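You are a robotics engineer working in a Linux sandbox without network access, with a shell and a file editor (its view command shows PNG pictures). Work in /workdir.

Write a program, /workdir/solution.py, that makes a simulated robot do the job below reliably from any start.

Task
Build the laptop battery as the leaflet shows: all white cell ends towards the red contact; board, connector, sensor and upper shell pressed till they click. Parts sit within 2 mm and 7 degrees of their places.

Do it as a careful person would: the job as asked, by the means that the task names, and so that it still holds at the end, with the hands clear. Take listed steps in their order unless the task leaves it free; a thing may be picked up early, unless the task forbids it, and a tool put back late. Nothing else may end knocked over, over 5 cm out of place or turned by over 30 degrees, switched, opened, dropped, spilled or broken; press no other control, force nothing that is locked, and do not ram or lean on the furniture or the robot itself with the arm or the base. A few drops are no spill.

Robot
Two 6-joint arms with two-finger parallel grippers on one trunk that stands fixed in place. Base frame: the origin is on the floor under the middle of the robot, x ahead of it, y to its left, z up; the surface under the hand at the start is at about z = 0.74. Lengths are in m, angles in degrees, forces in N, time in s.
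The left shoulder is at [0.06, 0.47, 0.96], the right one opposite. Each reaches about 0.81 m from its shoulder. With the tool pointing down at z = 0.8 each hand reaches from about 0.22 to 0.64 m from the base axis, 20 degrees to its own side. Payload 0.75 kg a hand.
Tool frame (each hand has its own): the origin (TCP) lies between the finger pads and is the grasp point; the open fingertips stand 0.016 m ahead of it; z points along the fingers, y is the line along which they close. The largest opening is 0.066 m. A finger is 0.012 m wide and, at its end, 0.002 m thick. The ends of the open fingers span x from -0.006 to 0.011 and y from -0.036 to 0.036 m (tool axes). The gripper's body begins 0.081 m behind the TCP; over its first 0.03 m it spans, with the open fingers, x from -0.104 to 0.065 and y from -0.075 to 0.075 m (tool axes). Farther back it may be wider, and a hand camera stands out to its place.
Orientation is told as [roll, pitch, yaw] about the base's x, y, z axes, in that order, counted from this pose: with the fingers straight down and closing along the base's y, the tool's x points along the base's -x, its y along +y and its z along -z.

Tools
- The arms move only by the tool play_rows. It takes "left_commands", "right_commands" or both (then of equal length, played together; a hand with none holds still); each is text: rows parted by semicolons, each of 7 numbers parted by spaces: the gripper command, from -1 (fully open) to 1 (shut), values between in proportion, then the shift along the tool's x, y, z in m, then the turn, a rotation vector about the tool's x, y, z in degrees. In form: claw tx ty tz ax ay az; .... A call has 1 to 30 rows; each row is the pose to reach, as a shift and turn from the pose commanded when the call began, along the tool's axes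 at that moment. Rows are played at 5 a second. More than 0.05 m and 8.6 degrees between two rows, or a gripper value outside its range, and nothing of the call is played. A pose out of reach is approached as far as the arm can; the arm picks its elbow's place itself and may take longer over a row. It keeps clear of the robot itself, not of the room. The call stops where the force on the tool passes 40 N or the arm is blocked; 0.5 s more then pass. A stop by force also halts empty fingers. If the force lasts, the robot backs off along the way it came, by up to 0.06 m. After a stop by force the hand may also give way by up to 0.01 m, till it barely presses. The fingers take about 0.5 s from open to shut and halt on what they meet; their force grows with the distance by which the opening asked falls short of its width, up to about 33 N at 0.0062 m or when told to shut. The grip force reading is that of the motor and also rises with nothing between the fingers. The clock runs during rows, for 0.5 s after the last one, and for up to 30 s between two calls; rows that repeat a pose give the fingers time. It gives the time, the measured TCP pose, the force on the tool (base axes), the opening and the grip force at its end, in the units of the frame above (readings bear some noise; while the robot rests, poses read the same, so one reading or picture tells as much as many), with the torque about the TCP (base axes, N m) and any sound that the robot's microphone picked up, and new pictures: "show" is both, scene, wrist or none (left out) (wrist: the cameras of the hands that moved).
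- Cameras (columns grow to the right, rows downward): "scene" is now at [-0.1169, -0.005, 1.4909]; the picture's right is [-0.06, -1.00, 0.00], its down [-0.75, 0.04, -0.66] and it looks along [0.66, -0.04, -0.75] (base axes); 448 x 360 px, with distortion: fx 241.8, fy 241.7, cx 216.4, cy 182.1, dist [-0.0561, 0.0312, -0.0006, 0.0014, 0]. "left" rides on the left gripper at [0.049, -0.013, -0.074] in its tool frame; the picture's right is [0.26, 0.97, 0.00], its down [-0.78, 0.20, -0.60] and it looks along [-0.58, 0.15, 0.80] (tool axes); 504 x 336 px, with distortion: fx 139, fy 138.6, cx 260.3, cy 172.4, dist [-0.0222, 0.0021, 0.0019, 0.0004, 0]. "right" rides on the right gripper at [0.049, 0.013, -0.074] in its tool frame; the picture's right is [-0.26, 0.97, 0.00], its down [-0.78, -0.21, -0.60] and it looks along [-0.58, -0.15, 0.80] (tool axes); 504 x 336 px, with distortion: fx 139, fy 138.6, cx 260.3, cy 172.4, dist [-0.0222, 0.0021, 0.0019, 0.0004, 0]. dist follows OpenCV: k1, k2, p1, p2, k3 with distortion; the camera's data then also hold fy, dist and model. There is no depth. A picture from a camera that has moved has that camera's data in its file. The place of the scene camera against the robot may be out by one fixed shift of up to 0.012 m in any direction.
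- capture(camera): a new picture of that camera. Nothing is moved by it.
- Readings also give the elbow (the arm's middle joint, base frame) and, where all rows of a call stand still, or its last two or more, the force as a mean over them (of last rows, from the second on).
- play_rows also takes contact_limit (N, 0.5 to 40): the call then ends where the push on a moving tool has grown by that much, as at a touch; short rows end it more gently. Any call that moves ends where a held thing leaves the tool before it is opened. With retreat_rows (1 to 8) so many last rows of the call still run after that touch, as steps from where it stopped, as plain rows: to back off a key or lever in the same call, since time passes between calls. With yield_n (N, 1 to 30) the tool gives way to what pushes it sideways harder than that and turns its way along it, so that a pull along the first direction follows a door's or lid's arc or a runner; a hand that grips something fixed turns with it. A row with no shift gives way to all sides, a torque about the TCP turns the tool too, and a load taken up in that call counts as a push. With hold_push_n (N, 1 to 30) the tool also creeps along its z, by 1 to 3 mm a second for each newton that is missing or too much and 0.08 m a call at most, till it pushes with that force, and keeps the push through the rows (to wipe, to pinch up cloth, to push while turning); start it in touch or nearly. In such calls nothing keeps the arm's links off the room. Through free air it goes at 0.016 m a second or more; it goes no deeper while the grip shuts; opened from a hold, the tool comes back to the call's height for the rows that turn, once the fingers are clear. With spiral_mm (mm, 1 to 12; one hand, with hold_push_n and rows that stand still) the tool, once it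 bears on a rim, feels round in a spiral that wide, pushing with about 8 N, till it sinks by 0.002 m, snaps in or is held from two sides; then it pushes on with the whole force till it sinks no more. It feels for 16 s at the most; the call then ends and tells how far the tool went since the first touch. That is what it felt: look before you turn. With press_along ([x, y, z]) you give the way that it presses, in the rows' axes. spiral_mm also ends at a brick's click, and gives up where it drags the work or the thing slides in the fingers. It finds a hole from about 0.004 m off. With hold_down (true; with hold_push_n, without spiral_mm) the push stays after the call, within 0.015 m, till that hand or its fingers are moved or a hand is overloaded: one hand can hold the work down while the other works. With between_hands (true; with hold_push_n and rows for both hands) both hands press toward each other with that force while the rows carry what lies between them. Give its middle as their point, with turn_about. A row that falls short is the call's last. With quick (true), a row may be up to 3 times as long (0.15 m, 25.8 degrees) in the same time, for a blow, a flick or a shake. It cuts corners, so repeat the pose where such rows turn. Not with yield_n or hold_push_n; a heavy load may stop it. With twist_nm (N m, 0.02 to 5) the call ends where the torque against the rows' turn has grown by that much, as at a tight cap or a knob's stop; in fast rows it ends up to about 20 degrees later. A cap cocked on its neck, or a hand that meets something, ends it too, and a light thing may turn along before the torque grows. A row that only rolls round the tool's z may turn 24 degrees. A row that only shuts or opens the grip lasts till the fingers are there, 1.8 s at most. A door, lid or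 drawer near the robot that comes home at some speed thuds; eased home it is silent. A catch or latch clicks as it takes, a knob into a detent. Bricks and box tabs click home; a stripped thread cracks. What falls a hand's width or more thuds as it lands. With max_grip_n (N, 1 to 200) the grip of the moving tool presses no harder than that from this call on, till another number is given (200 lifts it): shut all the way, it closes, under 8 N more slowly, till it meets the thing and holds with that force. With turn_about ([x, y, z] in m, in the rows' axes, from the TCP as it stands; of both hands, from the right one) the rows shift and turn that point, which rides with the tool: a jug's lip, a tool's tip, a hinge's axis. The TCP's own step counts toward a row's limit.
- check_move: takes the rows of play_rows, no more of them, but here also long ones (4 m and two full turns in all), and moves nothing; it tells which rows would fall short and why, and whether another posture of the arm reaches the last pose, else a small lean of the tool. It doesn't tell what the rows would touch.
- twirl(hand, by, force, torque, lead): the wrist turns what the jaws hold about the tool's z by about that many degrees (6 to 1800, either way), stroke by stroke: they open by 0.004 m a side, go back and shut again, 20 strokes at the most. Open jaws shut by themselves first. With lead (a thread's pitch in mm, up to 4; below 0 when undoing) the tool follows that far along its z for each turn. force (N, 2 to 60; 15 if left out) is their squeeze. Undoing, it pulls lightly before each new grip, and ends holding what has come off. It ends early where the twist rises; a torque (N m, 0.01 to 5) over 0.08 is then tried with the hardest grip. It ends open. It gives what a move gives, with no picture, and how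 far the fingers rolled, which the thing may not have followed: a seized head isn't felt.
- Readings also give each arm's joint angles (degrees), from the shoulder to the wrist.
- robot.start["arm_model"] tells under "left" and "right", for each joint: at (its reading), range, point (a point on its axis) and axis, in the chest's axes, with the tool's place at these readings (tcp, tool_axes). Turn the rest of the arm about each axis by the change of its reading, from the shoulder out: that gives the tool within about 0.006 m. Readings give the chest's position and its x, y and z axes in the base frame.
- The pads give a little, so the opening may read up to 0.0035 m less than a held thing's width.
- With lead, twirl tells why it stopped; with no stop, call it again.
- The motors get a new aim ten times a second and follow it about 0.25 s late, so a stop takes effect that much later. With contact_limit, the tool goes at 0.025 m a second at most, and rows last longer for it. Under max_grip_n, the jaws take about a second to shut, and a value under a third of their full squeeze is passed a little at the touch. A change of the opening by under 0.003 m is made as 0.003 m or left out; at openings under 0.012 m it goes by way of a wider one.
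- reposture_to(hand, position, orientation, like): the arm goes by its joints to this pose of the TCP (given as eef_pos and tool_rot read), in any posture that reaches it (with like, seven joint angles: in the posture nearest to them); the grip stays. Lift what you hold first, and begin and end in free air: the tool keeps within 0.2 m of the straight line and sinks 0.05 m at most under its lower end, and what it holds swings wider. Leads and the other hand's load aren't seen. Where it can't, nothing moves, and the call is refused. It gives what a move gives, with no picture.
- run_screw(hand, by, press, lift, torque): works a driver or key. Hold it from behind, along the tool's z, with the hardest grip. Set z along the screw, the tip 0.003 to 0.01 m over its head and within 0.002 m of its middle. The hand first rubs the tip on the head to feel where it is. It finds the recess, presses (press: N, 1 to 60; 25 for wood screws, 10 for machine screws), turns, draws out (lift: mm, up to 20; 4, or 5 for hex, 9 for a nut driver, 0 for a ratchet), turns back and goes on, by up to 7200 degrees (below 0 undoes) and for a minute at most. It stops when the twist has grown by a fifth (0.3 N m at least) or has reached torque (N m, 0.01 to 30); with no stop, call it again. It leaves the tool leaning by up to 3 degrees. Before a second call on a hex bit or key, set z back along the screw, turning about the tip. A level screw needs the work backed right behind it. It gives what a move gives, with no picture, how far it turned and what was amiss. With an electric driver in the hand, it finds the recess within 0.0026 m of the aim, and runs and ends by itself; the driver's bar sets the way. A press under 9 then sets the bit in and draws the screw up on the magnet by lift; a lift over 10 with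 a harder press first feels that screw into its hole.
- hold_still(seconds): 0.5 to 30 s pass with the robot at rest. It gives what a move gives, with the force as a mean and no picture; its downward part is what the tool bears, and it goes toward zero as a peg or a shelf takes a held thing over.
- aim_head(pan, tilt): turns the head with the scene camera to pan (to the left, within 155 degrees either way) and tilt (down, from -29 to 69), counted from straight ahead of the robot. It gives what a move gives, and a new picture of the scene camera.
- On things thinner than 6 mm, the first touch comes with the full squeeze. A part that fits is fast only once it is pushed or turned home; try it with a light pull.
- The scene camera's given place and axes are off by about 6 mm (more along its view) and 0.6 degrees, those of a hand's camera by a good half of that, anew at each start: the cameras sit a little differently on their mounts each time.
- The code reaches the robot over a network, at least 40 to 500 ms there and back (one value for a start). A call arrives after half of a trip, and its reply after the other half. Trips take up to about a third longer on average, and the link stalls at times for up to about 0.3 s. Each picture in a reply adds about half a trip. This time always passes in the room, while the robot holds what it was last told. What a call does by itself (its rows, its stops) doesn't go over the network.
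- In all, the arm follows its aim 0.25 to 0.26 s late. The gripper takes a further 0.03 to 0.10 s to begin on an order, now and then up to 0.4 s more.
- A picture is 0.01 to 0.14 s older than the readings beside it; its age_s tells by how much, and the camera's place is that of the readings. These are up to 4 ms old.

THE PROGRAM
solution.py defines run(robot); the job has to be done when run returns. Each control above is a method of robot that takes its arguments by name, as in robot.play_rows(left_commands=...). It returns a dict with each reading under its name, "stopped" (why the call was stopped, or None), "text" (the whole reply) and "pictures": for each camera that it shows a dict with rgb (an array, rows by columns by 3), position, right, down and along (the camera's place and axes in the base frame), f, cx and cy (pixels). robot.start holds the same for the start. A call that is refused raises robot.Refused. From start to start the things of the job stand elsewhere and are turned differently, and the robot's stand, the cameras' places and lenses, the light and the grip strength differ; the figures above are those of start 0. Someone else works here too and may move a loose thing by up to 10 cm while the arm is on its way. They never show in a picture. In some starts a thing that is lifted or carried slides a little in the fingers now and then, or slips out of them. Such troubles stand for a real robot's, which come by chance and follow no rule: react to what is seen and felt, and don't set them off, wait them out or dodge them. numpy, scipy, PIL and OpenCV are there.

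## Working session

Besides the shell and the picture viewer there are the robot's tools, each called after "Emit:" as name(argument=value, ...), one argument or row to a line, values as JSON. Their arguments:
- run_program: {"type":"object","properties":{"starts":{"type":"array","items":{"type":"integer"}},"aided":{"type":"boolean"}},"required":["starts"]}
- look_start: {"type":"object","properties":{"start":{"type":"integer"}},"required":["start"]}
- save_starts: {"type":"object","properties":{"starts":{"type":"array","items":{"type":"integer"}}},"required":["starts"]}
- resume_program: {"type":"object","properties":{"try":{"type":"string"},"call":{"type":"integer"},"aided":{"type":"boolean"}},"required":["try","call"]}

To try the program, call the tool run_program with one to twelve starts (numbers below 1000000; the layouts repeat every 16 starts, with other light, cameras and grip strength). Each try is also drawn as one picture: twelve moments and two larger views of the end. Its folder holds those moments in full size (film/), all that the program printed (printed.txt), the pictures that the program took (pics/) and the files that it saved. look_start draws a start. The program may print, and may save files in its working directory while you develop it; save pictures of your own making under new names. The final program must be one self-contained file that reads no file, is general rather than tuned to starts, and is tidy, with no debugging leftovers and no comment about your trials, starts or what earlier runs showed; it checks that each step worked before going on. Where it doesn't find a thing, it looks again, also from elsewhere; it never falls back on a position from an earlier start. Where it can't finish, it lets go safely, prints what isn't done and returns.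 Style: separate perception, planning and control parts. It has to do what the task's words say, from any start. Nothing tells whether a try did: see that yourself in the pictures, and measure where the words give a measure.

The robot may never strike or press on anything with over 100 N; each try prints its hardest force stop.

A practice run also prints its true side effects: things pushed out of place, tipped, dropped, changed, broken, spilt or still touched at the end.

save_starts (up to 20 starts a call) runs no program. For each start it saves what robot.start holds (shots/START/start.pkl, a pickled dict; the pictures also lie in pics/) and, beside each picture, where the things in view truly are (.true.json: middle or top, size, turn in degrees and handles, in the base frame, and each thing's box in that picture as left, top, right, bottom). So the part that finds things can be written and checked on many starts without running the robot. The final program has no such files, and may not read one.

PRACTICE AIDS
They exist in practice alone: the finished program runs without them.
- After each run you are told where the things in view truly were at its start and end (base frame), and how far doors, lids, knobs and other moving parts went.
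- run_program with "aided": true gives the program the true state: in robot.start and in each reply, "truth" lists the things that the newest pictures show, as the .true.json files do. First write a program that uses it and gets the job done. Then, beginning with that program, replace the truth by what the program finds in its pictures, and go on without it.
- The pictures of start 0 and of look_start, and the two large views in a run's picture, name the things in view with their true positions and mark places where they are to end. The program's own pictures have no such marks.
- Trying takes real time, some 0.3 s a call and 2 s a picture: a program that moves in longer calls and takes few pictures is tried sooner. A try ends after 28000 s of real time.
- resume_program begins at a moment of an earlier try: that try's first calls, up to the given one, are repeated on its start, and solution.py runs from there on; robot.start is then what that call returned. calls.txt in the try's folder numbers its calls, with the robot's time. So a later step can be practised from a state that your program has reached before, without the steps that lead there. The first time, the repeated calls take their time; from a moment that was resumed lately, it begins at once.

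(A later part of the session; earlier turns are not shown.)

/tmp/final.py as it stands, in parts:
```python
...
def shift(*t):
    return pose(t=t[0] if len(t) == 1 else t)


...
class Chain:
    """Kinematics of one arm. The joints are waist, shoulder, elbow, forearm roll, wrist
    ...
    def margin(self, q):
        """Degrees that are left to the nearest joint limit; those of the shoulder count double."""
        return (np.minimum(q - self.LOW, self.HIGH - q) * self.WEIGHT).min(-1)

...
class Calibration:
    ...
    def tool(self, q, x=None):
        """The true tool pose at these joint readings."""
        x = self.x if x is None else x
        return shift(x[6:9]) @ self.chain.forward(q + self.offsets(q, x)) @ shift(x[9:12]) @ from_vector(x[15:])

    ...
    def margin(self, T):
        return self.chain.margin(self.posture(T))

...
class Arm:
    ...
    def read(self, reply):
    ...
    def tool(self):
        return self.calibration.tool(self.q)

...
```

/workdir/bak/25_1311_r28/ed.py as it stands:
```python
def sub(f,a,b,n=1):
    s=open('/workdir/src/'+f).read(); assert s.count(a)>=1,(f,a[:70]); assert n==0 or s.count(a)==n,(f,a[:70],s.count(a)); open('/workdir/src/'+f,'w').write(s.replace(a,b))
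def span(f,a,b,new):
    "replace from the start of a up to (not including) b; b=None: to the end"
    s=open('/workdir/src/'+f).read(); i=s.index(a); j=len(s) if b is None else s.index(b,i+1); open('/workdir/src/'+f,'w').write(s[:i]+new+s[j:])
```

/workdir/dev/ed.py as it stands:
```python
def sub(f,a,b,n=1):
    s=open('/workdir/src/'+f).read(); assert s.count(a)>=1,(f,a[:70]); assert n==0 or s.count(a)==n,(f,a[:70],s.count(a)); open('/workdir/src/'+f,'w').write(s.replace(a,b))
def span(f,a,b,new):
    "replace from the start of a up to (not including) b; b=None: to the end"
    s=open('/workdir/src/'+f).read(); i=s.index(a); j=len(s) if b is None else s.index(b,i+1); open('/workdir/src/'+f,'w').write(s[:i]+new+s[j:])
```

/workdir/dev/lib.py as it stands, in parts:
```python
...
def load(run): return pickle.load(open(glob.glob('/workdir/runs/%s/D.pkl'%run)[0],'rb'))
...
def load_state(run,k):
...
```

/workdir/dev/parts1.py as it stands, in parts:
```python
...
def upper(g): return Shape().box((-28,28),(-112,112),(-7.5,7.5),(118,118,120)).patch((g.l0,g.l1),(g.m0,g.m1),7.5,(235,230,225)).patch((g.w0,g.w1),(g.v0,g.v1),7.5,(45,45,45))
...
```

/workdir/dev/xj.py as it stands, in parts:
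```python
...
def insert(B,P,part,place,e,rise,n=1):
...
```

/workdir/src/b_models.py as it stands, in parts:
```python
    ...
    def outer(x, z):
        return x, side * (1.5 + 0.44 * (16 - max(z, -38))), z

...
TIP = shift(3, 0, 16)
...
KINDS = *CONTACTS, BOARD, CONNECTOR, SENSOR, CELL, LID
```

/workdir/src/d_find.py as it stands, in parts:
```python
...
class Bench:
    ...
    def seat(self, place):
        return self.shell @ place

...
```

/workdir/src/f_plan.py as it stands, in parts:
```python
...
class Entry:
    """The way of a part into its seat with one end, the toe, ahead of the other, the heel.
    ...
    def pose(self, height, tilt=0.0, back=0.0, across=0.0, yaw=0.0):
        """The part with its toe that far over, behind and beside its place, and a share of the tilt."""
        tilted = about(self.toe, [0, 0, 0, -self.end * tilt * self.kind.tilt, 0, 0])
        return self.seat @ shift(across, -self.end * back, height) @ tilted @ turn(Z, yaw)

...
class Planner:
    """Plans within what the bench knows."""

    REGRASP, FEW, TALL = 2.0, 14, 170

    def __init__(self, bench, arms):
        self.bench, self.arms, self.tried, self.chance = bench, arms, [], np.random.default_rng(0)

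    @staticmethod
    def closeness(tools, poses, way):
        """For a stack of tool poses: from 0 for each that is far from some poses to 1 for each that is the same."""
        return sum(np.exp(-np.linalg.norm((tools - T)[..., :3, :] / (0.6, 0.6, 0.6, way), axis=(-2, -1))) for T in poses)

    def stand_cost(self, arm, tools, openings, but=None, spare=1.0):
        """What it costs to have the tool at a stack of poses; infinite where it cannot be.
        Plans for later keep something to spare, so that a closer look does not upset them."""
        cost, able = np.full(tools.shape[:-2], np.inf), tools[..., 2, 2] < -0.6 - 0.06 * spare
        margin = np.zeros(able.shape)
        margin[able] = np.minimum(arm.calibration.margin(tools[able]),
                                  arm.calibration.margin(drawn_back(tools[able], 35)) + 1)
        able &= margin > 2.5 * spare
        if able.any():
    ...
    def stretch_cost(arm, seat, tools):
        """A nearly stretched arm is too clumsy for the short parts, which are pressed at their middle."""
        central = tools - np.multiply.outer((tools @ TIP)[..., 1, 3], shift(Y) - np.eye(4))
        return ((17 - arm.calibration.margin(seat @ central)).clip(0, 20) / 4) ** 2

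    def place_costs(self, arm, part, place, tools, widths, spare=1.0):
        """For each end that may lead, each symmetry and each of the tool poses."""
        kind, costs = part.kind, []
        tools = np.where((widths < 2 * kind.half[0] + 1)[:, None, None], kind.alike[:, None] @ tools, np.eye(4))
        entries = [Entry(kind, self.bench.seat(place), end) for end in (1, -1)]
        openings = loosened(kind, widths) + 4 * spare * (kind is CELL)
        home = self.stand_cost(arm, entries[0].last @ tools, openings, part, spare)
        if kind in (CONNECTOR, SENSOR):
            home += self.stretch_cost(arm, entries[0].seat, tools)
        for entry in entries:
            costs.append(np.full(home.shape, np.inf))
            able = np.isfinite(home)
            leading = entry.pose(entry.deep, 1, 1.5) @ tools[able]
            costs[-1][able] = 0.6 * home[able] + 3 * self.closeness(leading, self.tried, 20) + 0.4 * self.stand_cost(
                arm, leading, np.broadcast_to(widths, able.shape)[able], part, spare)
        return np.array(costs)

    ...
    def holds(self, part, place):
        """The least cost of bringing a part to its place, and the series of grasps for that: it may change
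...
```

```bash
cd /workdir && sed -n '/STEP 5/,/STEP 6/p' runs/028_start202/log.txt | grep -v "fit .* shell\|pins\|window\|truth" | cut -c1-190 | head -70; echo; sed -n '/STEP 12/,/STEP 13/p' runs/028_start219/log.txt | grep -v "fit \|pins\|window\|truth" | cut -c1-150 | head -60
```

```text
[255 603] === STEP 5 connector cpu 85
[255 603] plan connector 5.8 (right,False) (left,True) [350.0 0.0 743.0]
[257 615]  fit 137 lying connector agr 0.49 len 261 [1.3 -3.1 0.5 -0.3 0.9 -1.2] share 0.77 [-11.7 0.0]
[257 615]  fit 138 lying connector agr 0.49 len 261 [1.3 -2.9 0.4 -0.2 0.6 -1.4] share 0.77 [-11.7 0.0]
[257 615] plan connector 6.4 (right,False) (left,True) [351.3 -2.9 743.4]
[258 619]  fit 139 lying connector agr 0.46 len 167 [0.3 -0.9 0.2 -2.1 0.4 0.3] share 0.79 [0.0 -11.7]
[258 619]  fit 140 lying connector agr 0.46 len 168 [0.3 -0.6 0.0 -0.2 0.0 0.1] share 0.79 [0.0 -11.7]
[259 622]  fit 141 lying connector agr 0.45 len 372 [-0.1 0.0 0.7 -0.9 0.3 -0.1] share 0.75 [0.0 -11.7]
[259 622]  fit 142 lying connector agr 0.45 len 371 [-0.1 0.1 0.4 -0.5 0.1 -0.2] share 0.75 [0.0 -11.7]
[264 629] at the grasp right [0.7 -0.2 -0.8]
[266 633] gap 32.9 of 34.0
[267 635]  fit 143 held connector agr 0.39 len 207 [-0.1 -0.1 0.0 -0.3 0.9 -0.1] share 0.58 [0.0 -11.7]
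[267 635] plan connector 5.2 (right,False) (left,True) [350.5 -2.9 766.5]
[270 643] creep [-0.3 -0.8 -0.8]
[271 645]  fit 144 held connector agr 0.40 len 207 [-0.1 -0.0 0.3 -0.2 2.7 -0.0] share 0.84 [0.0 -11.7]
[273 652]  fit 145 offered connector agr 0.43 len 446 [0.8 -0.0 0.8 -0.9 -0.4 -1.4] share 0.39 [0.0 -18.1]
[274 654]  fit 146 offered connector agr 0.45 len 961 [-0.2 0.4 0.6 -1.9 -0.0 -1.0] share 0.41 [0.0 -28.8]
[277 659] at the grasp left [0.5 -0.1 0.1]
[278 661] gap 5.4 of 6.0
[282 670]  fit 147 held connector agr 0.23 len 115 [-0.5 0.0 0.2 -0.5 0.3 0.4] share 0.24 [0.0 -40.7]
[282 670] plan connector 2.6 (left,False) [411.1 -32.9 858.2]
[284 680]  fit 149 held connector agr 0.21 len 118 [0.2 0.0 0.2 1.2 -0.1 0.3] share -0.13 [0.0 -52.5]
[285 683]  fit 151 held connector agr 0.25 len 116 [-0.2 -0.1 0.3 -0.0 0.1 0.1] share -0.07 [0.0]
[289 689] felt toe 9.3 heel 9.1 back -3.7 across -3.3 error 0.1
[292 694]  fit 153 held connector agr 0.23 len 117 [0.2 0.0 0.3 0.1 -0.2 0.3] share -0.13 [0.0]
[296 700] hover toe 12.7 heel 18.6 back 2.6 across 1.0
[297 702] dip toe 2.0 heel 7.8 back 3.3 across 1.2 wanted 2.2
[298 704] slide toe 14.3 heel 19.6 back -5.1 across 0.8
[299 705] STOPPED stopped in row 2 (left hand): the force on the tool passed its limit at 40 N (the readings are from after the stop); the commanded pose is now the measured one
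[299 705] TROUBLE the left arm was stopped
[301 708]  fit 154 held connector agr 0.21 len 116 [-0.2 0.1 0.2 0.9 -0.6 0.4] share -0.29 [0.0]
[301 708] plan connector 8.4 (left,False) (left,False) [523.9 2.7 804.9]
[303 718]  fit 155 held connector agr 0.41 len 115 [-0.3 0.0 0.0 -1.0 -0.6 -0.3] share 0.28 [0.0]
[309 728]  fit 156 lying connector agr 0.44 len 156 [0.4 0.0 0.7 0.3 0.5 0.4] share 0.40 [0.0]
[309 728]  fit 157 lying connector agr 0.44 len 154 [0.6 0.1 0.5 0.2 0.3 0.5] share 0.41 [0.0]
[309 728]  fit 158 lying connector agr 0.18 len 179 [-3.5 3.6 -0.5 0.2 0.1 0.0] share -2.91 [0.0]
[309 728]  fit 159 lying connector agr 0.12 len 152 [9.0 -4.5 -0.1 0.1 -0.1 0.5] share -2.23 [0.0]
[309 728] plan connector 4.6 (left,False) [333.2 191.9 752.5]
[311 736]  fit 160 lying connector agr 0.42 len 152 [-1.2 -0.7 0.8 -0.1 -1.0 1.0] share 0.73 [0.0]
[311 736]  fit 161 lying connector agr 0.42 len 152 [-0.9 0.1 0.4 -0.0 -0.4 0.9] share 0.73 [0.0]
[311 736]  fit 162 lying connector agr 0.18 len 117 [-1.3 16.8 4.6 -0.1 -0.1 1.6] share -0.51 [0.0]
[311 736]  fit 163 lying connector agr 0.15 len 147 [10.0 8.8 4.5 -0.1 -0.1 -0.0] share -1.09 [0.0]
[312 739]  fit 164 lying connector agr 0.40 len 331 [0.0 -0.1 0.3 -0.1 -0.4 -0.1] share 0.70 [0.0]
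[312 739]  fit 165 lying connector agr 0.40 len 330 [0.1 0.2 0.5 -0.1 -0.6 -0.1] share 0.70 [0.0]
[316 745] at the grasp left [-0.3 0.4 0.6]
[317 747] gap 5.4 of 6.0
[318 749]  fit 166 held connector agr 0.36 len 147 [-0.5 0.1 -0.1 -0.5 0.5 0.3] share 0.65 [0.0]
[318 749] plan connector 3.2 (left,False) [333.5 192.1 777.9]
[320 757]  fit 168 held connector agr 0.28 len 148 [0.2 -0.0 0.0 1.0 2.0 -0.2] share 0.57 [0.0]
[321 760]  fit 170 held connector agr 0.23 len 144 [0.3 0.0 0.0 0.3 -0.6 -0.1] share 0.38 [0.0]
[324 765] felt toe 8.4 heel 8.5 back 4.0 across -2.9 error -0.6
[327 770]  fit 172 held connector agr 0.27 len 150 [-0.1 0.0 -0.0 -0.2 0.6 -0.2] share 0.44 [0.0]
[331 776] hover toe 10.8 heel 16.6 back 1.7 across -0.9
[332 778] dip toe 2.3 heel 8.2 back 2.9 across 0.3 wanted 2.2
[333 780] slide toe 3.5 heel 9.3 back 0.4 across 1.0
[334 781] heel toe 5.4 heel 7.3 back -0.3 across 0.9
[335 783] slide toe 3.8 heel 9.3 back -0.5 across 1.2
[336 784] heel toe 4.8 heel 6.3 back -1.1 across 1.0
[337 786] level toe 5.3 heel 5.5 back 0.0 across 1.0
[338 788]  fit 174 held connector agr 0.20 len 103 [-0.0 0.0 0.0 0.3 -0.0 0.0] share 0.23 [0.0]
[338 788] down toe 3.9 heel 4.0 back 0.1 across 0.2
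[338 788] rise 0.0 along -0.2
[339 790] press 6 reads 10 [-0.7 0.4 -0.8]
[340 791] press 8 reads 19 [-1.2 0.4 -1.1]
[341 792] press 10 reads 14 [-1.4 0.7 -1.2]
[342 794] press 12 reads 18 [-1.7 1.5 -3.0]
[343 795] SOUND ['heard: snap']
[343 795] press 14 reads 15 [-1.9 2.1 -4.5]
[347 801] === STEP 6 heat sensor cpu 101

[576 1145] === STEP 12 battery cell cpu 160
[576 1145] plan battery cell 9.5 (left,False) [707.0 324.4 749.0]
[578 1150] creep [-1.3 0.2 0.4]
[579 1151] creep [-1.9 0.1 0.3]
[580 1152] creep [-1.1 0.4 -0.1]
[581 1153] creep [-0.9 0.1 -1.6]
[582 1154] creep [1.3 0.4 0.4]
[584 1158] creep [1.1 0.2 0.3]
[585 1159] creep [1.7 -0.0 1.3]
[586 1160] creep [1.9 0.6 0.5]
[592 1168] at the grasp left [-1.5 -1.1 -1.1]
[594 1171] gap 0.0 of 18.0
[594 1171] TROUBLE the fingers have not got the battery cell
[596 1174] plan battery cell 15.1 (left,False) [711.8 324.1 747.7]
[598 1177] creep [0.1 0.0 -0.7]
[599 1178] creep [0.2 -0.7 2.3]
[600 1179] creep [-0.3 -0.8 -1.1]
[601 1180] creep [-0.1 -0.9 -0.6]
[602 1182] creep [-1.3 -1.8 -1.7]
[603 1183] plan battery cell 21.3 (left,False) (right,True) [740.7 327.4 748.9]
[605 1187] creep [-0.2 -0.4 -0.5]
[606 1188] creep [-0.3 -0.1 0.3]
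[607 1189] creep [-0.4 0.2 -0.5]
[608 1190] creep [0.4 1.1 -0.6]
[609 1191] creep [-1.7 0.1 -7.0]
[609 1191] TROUBLE the left hand has touched something
[611 1194] plan battery cell 21.7 (left,False) (right,True) [740.7 327.4 748.9]
[611 1194] pull left [744.2 353.4 770.6] [0.5 0.0 -0.8] [-87.1 -12.9 -0.0]
[614 1208] creep [-0.2 0.3 -0.2]
[615 1209] creep [-0.2 1.1 -1.0]
[616 1210] creep [0.8 1.5 0.4]
[617 1211] creep [1.0 2.0 0.2]
[618 1212] plan battery cell 33.8 (left,False) [752.7 329.2 748.9]
[618 1212] pull left [755.9 316.8 769.9] [0.6 0.0 -0.8] [-83.3 -10.6 -0.0]
[621 1224] creep [-0.4 0.3 -0.8]
[622 1225] creep [-0.5 0.9 -0.8]
[623 1226] creep [-0.0 0.9 -1.1]
[624 1227] creep [-2.3 1.4 -2.9]
[626 1230] creep [-0.3 1.7 -1.3]
[627 1231] creep [0.1 2.0 -1.3]
[628 1232] creep [-1.1 0.1 -1.3]
[633 1242] pulled [-2.9 2.6 -0.7]
[637 1247] plan battery cell 6.1 (left,False) (right,True) [669.8 318.7 748.2]
[639 1254] creep [0.3 0.5 -0.4]
[640 1255] creep [2.3 1.8 3.4]
[641 1256] creep [2.8 0.2 1.9]
[642 1258] creep [1.4 0.9 -0.0]
[643 1259] plan battery cell 5.5 (left,False) [671.7 316.9 748.5]
[645 1263] creep [-0.7 0.4 -2.3]
[646 1264] creep [-0.5 -0.1 -1.9]
[647 1265] creep [-0.1 -0.3 0.2]
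[648 1266] creep [-0.6 -0.1 -0.3]
[649 1267] creep [-0.5 -0.2 0.4]
[651 1270] creep [-1.1 2.0 0.3]
[652 1271] creep [-0.7 2.2 -0.1]
[653 1272] creep [-0.8 1.0 -0.2]
[661 1282] at the grasp left [-1.1 0.2 -2.0]
[663 1284] gap 16.8 of 18.0
[664 1286] plan battery cell 0.8 (left,False) [676.5 316.4 772.7]
[671 1303] hover toe 19.6 heel 27.3 back 1.1 across -0.8
```

```bash
cd /workdir && cat dev/t_cc.py; dev/py dev/t_cc.py 028_start202 694 709 5; grep -n "^29[5-9] \|^30[01] " runs/028_start202/calls.txt | cut -c1-300
```

```text
from lib import *
import pickle,sys
C=pickle.load(open('/workdir/runs/%s/calls.pkl'%sys.argv[1],'rb'))
B,arms,pl=load_state(sys.argv[1],int(sys.argv[4]))
for side,cmd,q,way,free,t,f,gap,op in C:
    if float(sys.argv[2])<=t<=float(sys.argv[3]):
        a=arms[side!='left']; T=a.calibration.tool(q)
        print(side[0],'%.0f'%t,'tip',(T@TIP)[:3,3].round(1),'q',q[1:3].round(1),'cmd-q',(cmd-q)[1:5].round(1),way[1:5].astype(int),'F',f[:3].round(0),'gap %.1f'%gap,'free'*free)
l 696 tip [518.5  10.8 771.1] q [67.7 30.8] cmd-q [-0.3 -1.8 -0.2  0.7] [ 1 -1 -1  1] F [-10.   7.   0.] gap 5.4 free
l 697 tip [519.3  10.  775.3] q [67.6 30.3] cmd-q [-0.1 -1.5 -0.   0.4] [ 1 -1  1  1] F [-18.  14.   3.] gap 5.4 free
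l 698 tip [520.3  11.1 775.1] q [67.6 30.4] cmd-q [-0.1 -1.6  0.1  0.5] [ 1 -1  1  1] F [-17.  13.   2.] gap 5.4 free
l 700 tip [520.6  10.7 774.7] q [67.9 29.8] cmd-q [-0.3 -1.1  0.1  0.2] [ 1 -1  1  1] F [ 2. -1.  2.] gap 5.4 free
l 702 tip [520.8  11.4 763.9] q [68.6 30.5] cmd-q [-0.2 -0.8  0.1  0.2] [ 1  1  1 -1] F [14. -9.  6.] gap 5.4 
l 704 tip [520.2   3.4 776. ] q [68.4 28.6] cmd-q [ 0.9 -1.4 -0.2  0.4] [ 1 -1 -1  1] F [-27.  23.   8.] gap 5.4 
l 705 tip [521.3   2.5 780.3] q [68.3 28.1] cmd-q [-1.2 -0.5 -0.1 -0.1] [0 0 0 0] F [ 8. -7.  0.] gap 5.4 
l 708 tip [523.9   1.4 810.1] q [67.1 24.9] cmd-q [-2.6  0.1 -0.2 -0.3] [-1 -1  1  1] F [ 20. -16.   0.] gap 5.4 free
295:295 699.8 s play_rows
296:296 701.8 s play_rows
297:297 703.5 s play_rows
298:298 704.6 s play_rows
299:299 705.8 s reposture_to
300:300 707.8 s play_rows
301:301 713.7 s play_rows
```

```bash
cd /workdir && cat dev/t_plan5.py; cat > dev/t_marg.py <<'E'
from lib import *
import re
# least joint margin near the shell in each step, and the time that the step took
rows=[]
for d in sorted(glob.glob('/workdir/runs/02[6-8]_*')):
    C=pickle.load(open(d+'/calls.pkl','rb')); L=open(d+'/log.txt').read()
    steps=[(int(m.group(2)),float(m.group(1))) for m in re.finditer(r'\[\d+ (\d+)\] === STEP (\d+)',L)]
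    ch=Chain([60,470,960])
    for m in re.finditer(r'\[\d+ (\d+)\] dip toe[^\n]*\n(.*?)(?=dip toe|=== STEP|\Z)',L,re.S):
        t=float(m.group(1)); k=[s for s,t0 in steps if t0<=t][-1]
        c=min(C,key=lambda c:abs(c[5]-t)); rest=m.group(2)
        ok=L[m.end():m.end()+3]=='===' and 'TROUBLE' not in rest and rest.count(' plan ')==0
        rows.append((d[-12:],k,float(ch.margin(c[2])),ok,'STOPPED' in rest,c[0]))
import collections
for name,ks in (('contacts',range(4)),('board',[4]),('conn',[5]),('sens',[6]),('cells',range(7,13))):
    print(name)
    for lo,hi in((-9,3),(3,5),(5,8),(8,11),(11,15),(15,25),(25,99)):
        r=[x for x in rows if x[1] in ks and lo<=x[2]<hi]
        if r: print('  margin %d-%d n %d ok %d stops %d'%(lo,hi,len(r),sum(x[3] for x in r),sum(x[4] for x in r)), [(x[0][-3:],x[1]) for x in r][:8] if hi<=8 else '')
E
dev/py dev/t_marg.py
```

```text
from lib import *
for run in sys.argv[1:]:
  for step in 5,6:
    try: B,arms,pl=load_state(run,step)
    except IndexError: continue
    kind=(CONNECTOR,SENSOR)[step-5]; part=[p for p in B.parts if p.kind is kind]
    if not part: continue
    part=part[0]; place=kind.places[0]; B.clutter.__dict__.setdefault('beside',np.zeros(B.clutter.room.shape))
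    cost,series=pl.holds(part,place)
    if series is None: print(run,step,'none'); continue
    g=series[-1]; best=None
    for spin in kind.alike:
        T=B.seat(place)@spin@g.tool
        if T[2,2]<-.5 and (best is None or g.arm.calibration.margin(T)>best[0]): best=g.arm.calibration.margin(T),describe(T),(spin@g.tool@TIP)[1,3]
    print(run,int(run.split('start')[1])%16,kind.name,'%.1f'%cost,[(x.arm.side[0],int(x.in_air)) for x in series],best and '%.0f %s %.0f'%best)
contacts
  margin 15-25 n 22 ok 18 stops 0 
  margin 25-99 n 125 ok 100 stops 1 
board
  margin 5-8 n 1 ok 1 stops 0 [('169', 4)]
  margin 11-15 n 5 ok 4 stops 0 
  margin 15-25 n 13 ok 10 stops 0 
  margin 25-99 n 18 ok 13 stops 0 
conn
  margin -9-3 n 1 ok 0 stops 1 [('202', 5)]
  margin 11-15 n 3 ok 2 stops 0 
  margin 15-25 n 15 ok 5 stops 1 
  margin 25-99 n 25 ok 16 stops 0 
sens
  margin 15-25 n 9 ok 4 stops 1 
  margin 25-99 n 28 ok 17 stops 0 
cells
  margin -9-3 n 8 ok 0 stops 0 [('179', 9), ('179', 9), ('179', 9), ('179', 9), ('179', 9), ('179', 9), ('179', 9), ('179', 9)]
  margin 3-5 n 1 ok 0 stops 0 [('179', 9)]
  margin 5-8 n 3 ok 1 stops 0 [('179', 9), ('179', 9), ('219', 11)]
  margin 8-11 n 1 ok 0 stops 0 
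  margin 11-15 n 17 ok 8 stops 1 
  margin 15-25 n 40 ok 27 stops 0 
  margin 25-99 n 143 ok 138 stops 0 
```

```bash
cd /workdir && cat > dev/t_plan6.py <<'E'
from lib import *
steps=[(k,p) for k in KINDS for p in k.places]
for run in sys.argv[1:]:
  out=[]
  for step in (0,3,4,5,6,7,8,9,10,12,13):
    try: B,arms,pl=load_state(run,step)
    except IndexError: continue
    kind,place=steps[step]; parts=[p for p in B.parts if p.kind is kind and p.place is None]
    if not parts: continue
    cost,series,part=min([(*pl.holds(p,place),p) for p in parts[:2]],key=lambda x:x[0])
    if series is None: out.append('%d none'%step); continue
    g=series[-1]; c=pl.place_costs(g.arm,part,place,g.tool[None],np.array([g.width]))[...,0]; end,spin=np.unravel_index(c.argmin(),c.shape)
    e=Entry(kind,B.seat(place),(1,-1)[end]); m=g.arm.calibration.margin(e.pose(e.deep,1,0)@kind.alike[spin]@g.tool)
    out.append('%d:%.1f %s m%.0f'%(step,cost,''.join(x.arm.side[0].upper() if x.in_air else x.arm.side[0] for x in series),m))
  print(run[4:],' | '.join(out),flush=True)
E
R="028_start185 028_start202 028_start219 028_start210"; time dev/py dev/t_plan6.py $R
python3 - <<'E'
import sys; sys.path.insert(0,'dev')
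from ed import *
span('f_plan.py','''    @staticmethod
    def stretch_cost''','''    def place_costs''','''    @staticmethod
    def stretch_cost(arm, tools, wanted):
        """A nearly stretched arm is too clumsy for putting a part in."""
        return ((wanted - arm.calibration.margin(tools)).clip(0, 20) / 4) ** 2

''')
sub('f_plan.py','''        """For each end that may lead, each symmetry and each of the tool poses."""''','''        """For each end that may lead, each symmetry and each of the tool poses.
        The short parts are gripped anew at their middle for pressing."""''')
sub('f_plan.py','''            home += self.stretch_cost(arm, entries[0].seat, tools)
''','''            central = tools - np.multiply.outer((tools @ TIP)[..., 1, 3], shift(Y) - np.eye(4))
            home += self.stretch_cost(arm, entries[0].seat @ central, 17)
''')
sub('f_plan.py','''            costs[-1][able] = 0.6 * home[able] + 3 * self.closeness(leading, self.tried, 20) + 0.4 * self.stand_cost(
                arm, leading, np.broadcast_to(widths, able.shape)[able], part, spare)
''','''            costs[-1][able] = (0.6 * home[able] + 3 * self.closeness(leading, self.tried, 20) + self.stretch_cost(arm, leading, 15)
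                               + 0.4 * self.stand_cost(arm, leading, np.broadcast_to(widths, able.shape)[able], part, spare))
''')
E
dev/py dev/t_plan6.py $R
```

```text
start185 0:4.5 rl m25 | 3:0.9 r m40 | 4:7.9 rL m16 | 5:3.6 lR m33 | 6:7.0 rlR m38 | 7:1.1 l m24 | 8:2.3 l m13 | 9:2.6 r m37 | 10:1.0 l m25 | 12:8.0 lR m38 | 13 none
start202 0:4.5 rl m36 | 3:1.5 r m30 | 4:3.8 rL m26 | 5:5.8 rL m3 | 6:7.9 lR m24 | 7:0.9 l m36 | 8:1.0 l m33 | 9:1.8 r m23 | 10:0.8 l m44 | 12:1.2 l m18 | 13 none
start219 0:4.1 rl m40 | 3:1.6 r m27 | 4:7.1 rL m22 | 5:8.6 lR m10 | 6:11.7 rlR m22 | 7:1.0 l m37 | 8:1.1 l m30 | 9:1.8 r m23 | 10:0.9 l m45 | 12:9.5 l m28 | 13:5.2 l m41
start210 0:2.0 r m20 | 3:0.9 r m48 | 4:6.4 rLR m16 | 5:8.2 rLR m42 | 6:3.7 lR m36 | 7:1.0 r m29 | 8:1.9 r m40 | 9:2.4 r m32 | 10:1.1 l m30 | 12:17.9 lR m51 | 13:1.6 r m44
start185 0:4.5 rl m25 | 3:0.9 r m40 | 4:7.9 rL m16 | 5:3.6 lR m33 | 6:7.0 rlR m38 | 7:1.1 l m24 | 8:2.3 r m20 | 9:2.6 r m37 | 10:1.0 l m25 | 12:8.0 lR m38 | 13 none
start202 0:4.5 rl m36 | 3:1.5 r m30 | 4:3.8 rL m26 | 5:5.8 rL m22 | 6:7.9 lR m24 | 7:0.9 l m36 | 8:1.0 l m33 | 9:1.8 r m23 | 10:0.8 l m44 | 12:1.2 l m18 | 13 none
start219 0:4.1 rl m40 | 3:1.6 r m27 | 4:7.1 rL m22 | 5:9.3 lRL m18 | 6:11.7 rlR m22 | 7:1.0 l m37 | 8:1.1 l m30 | 9:1.8 r m23 | 10:0.9 l m45 | 12:9.5 l m28 | 13:5.2 l m41
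start210 0:2.0 r m20 | 3:0.9 r m48 | 4:6.4 rLR m16 | 5:8.2 rLR m42 | 6:3.7 lR m36 | 7:1.0 r m29 | 8:1.9 r m40 | 9:2.4 r m32 | 10:1.1 l m30 | 12:17.9 lR m51 | 13:1.6 r m44
real	0m22.330s
user	0m21.961s
sys	0m0.351s
```

```bash
cd /workdir && dev/save r29; dev/final /tmp/final.py; dev/build
```

```text
lines 2797 longest 131 over 120: 27
```

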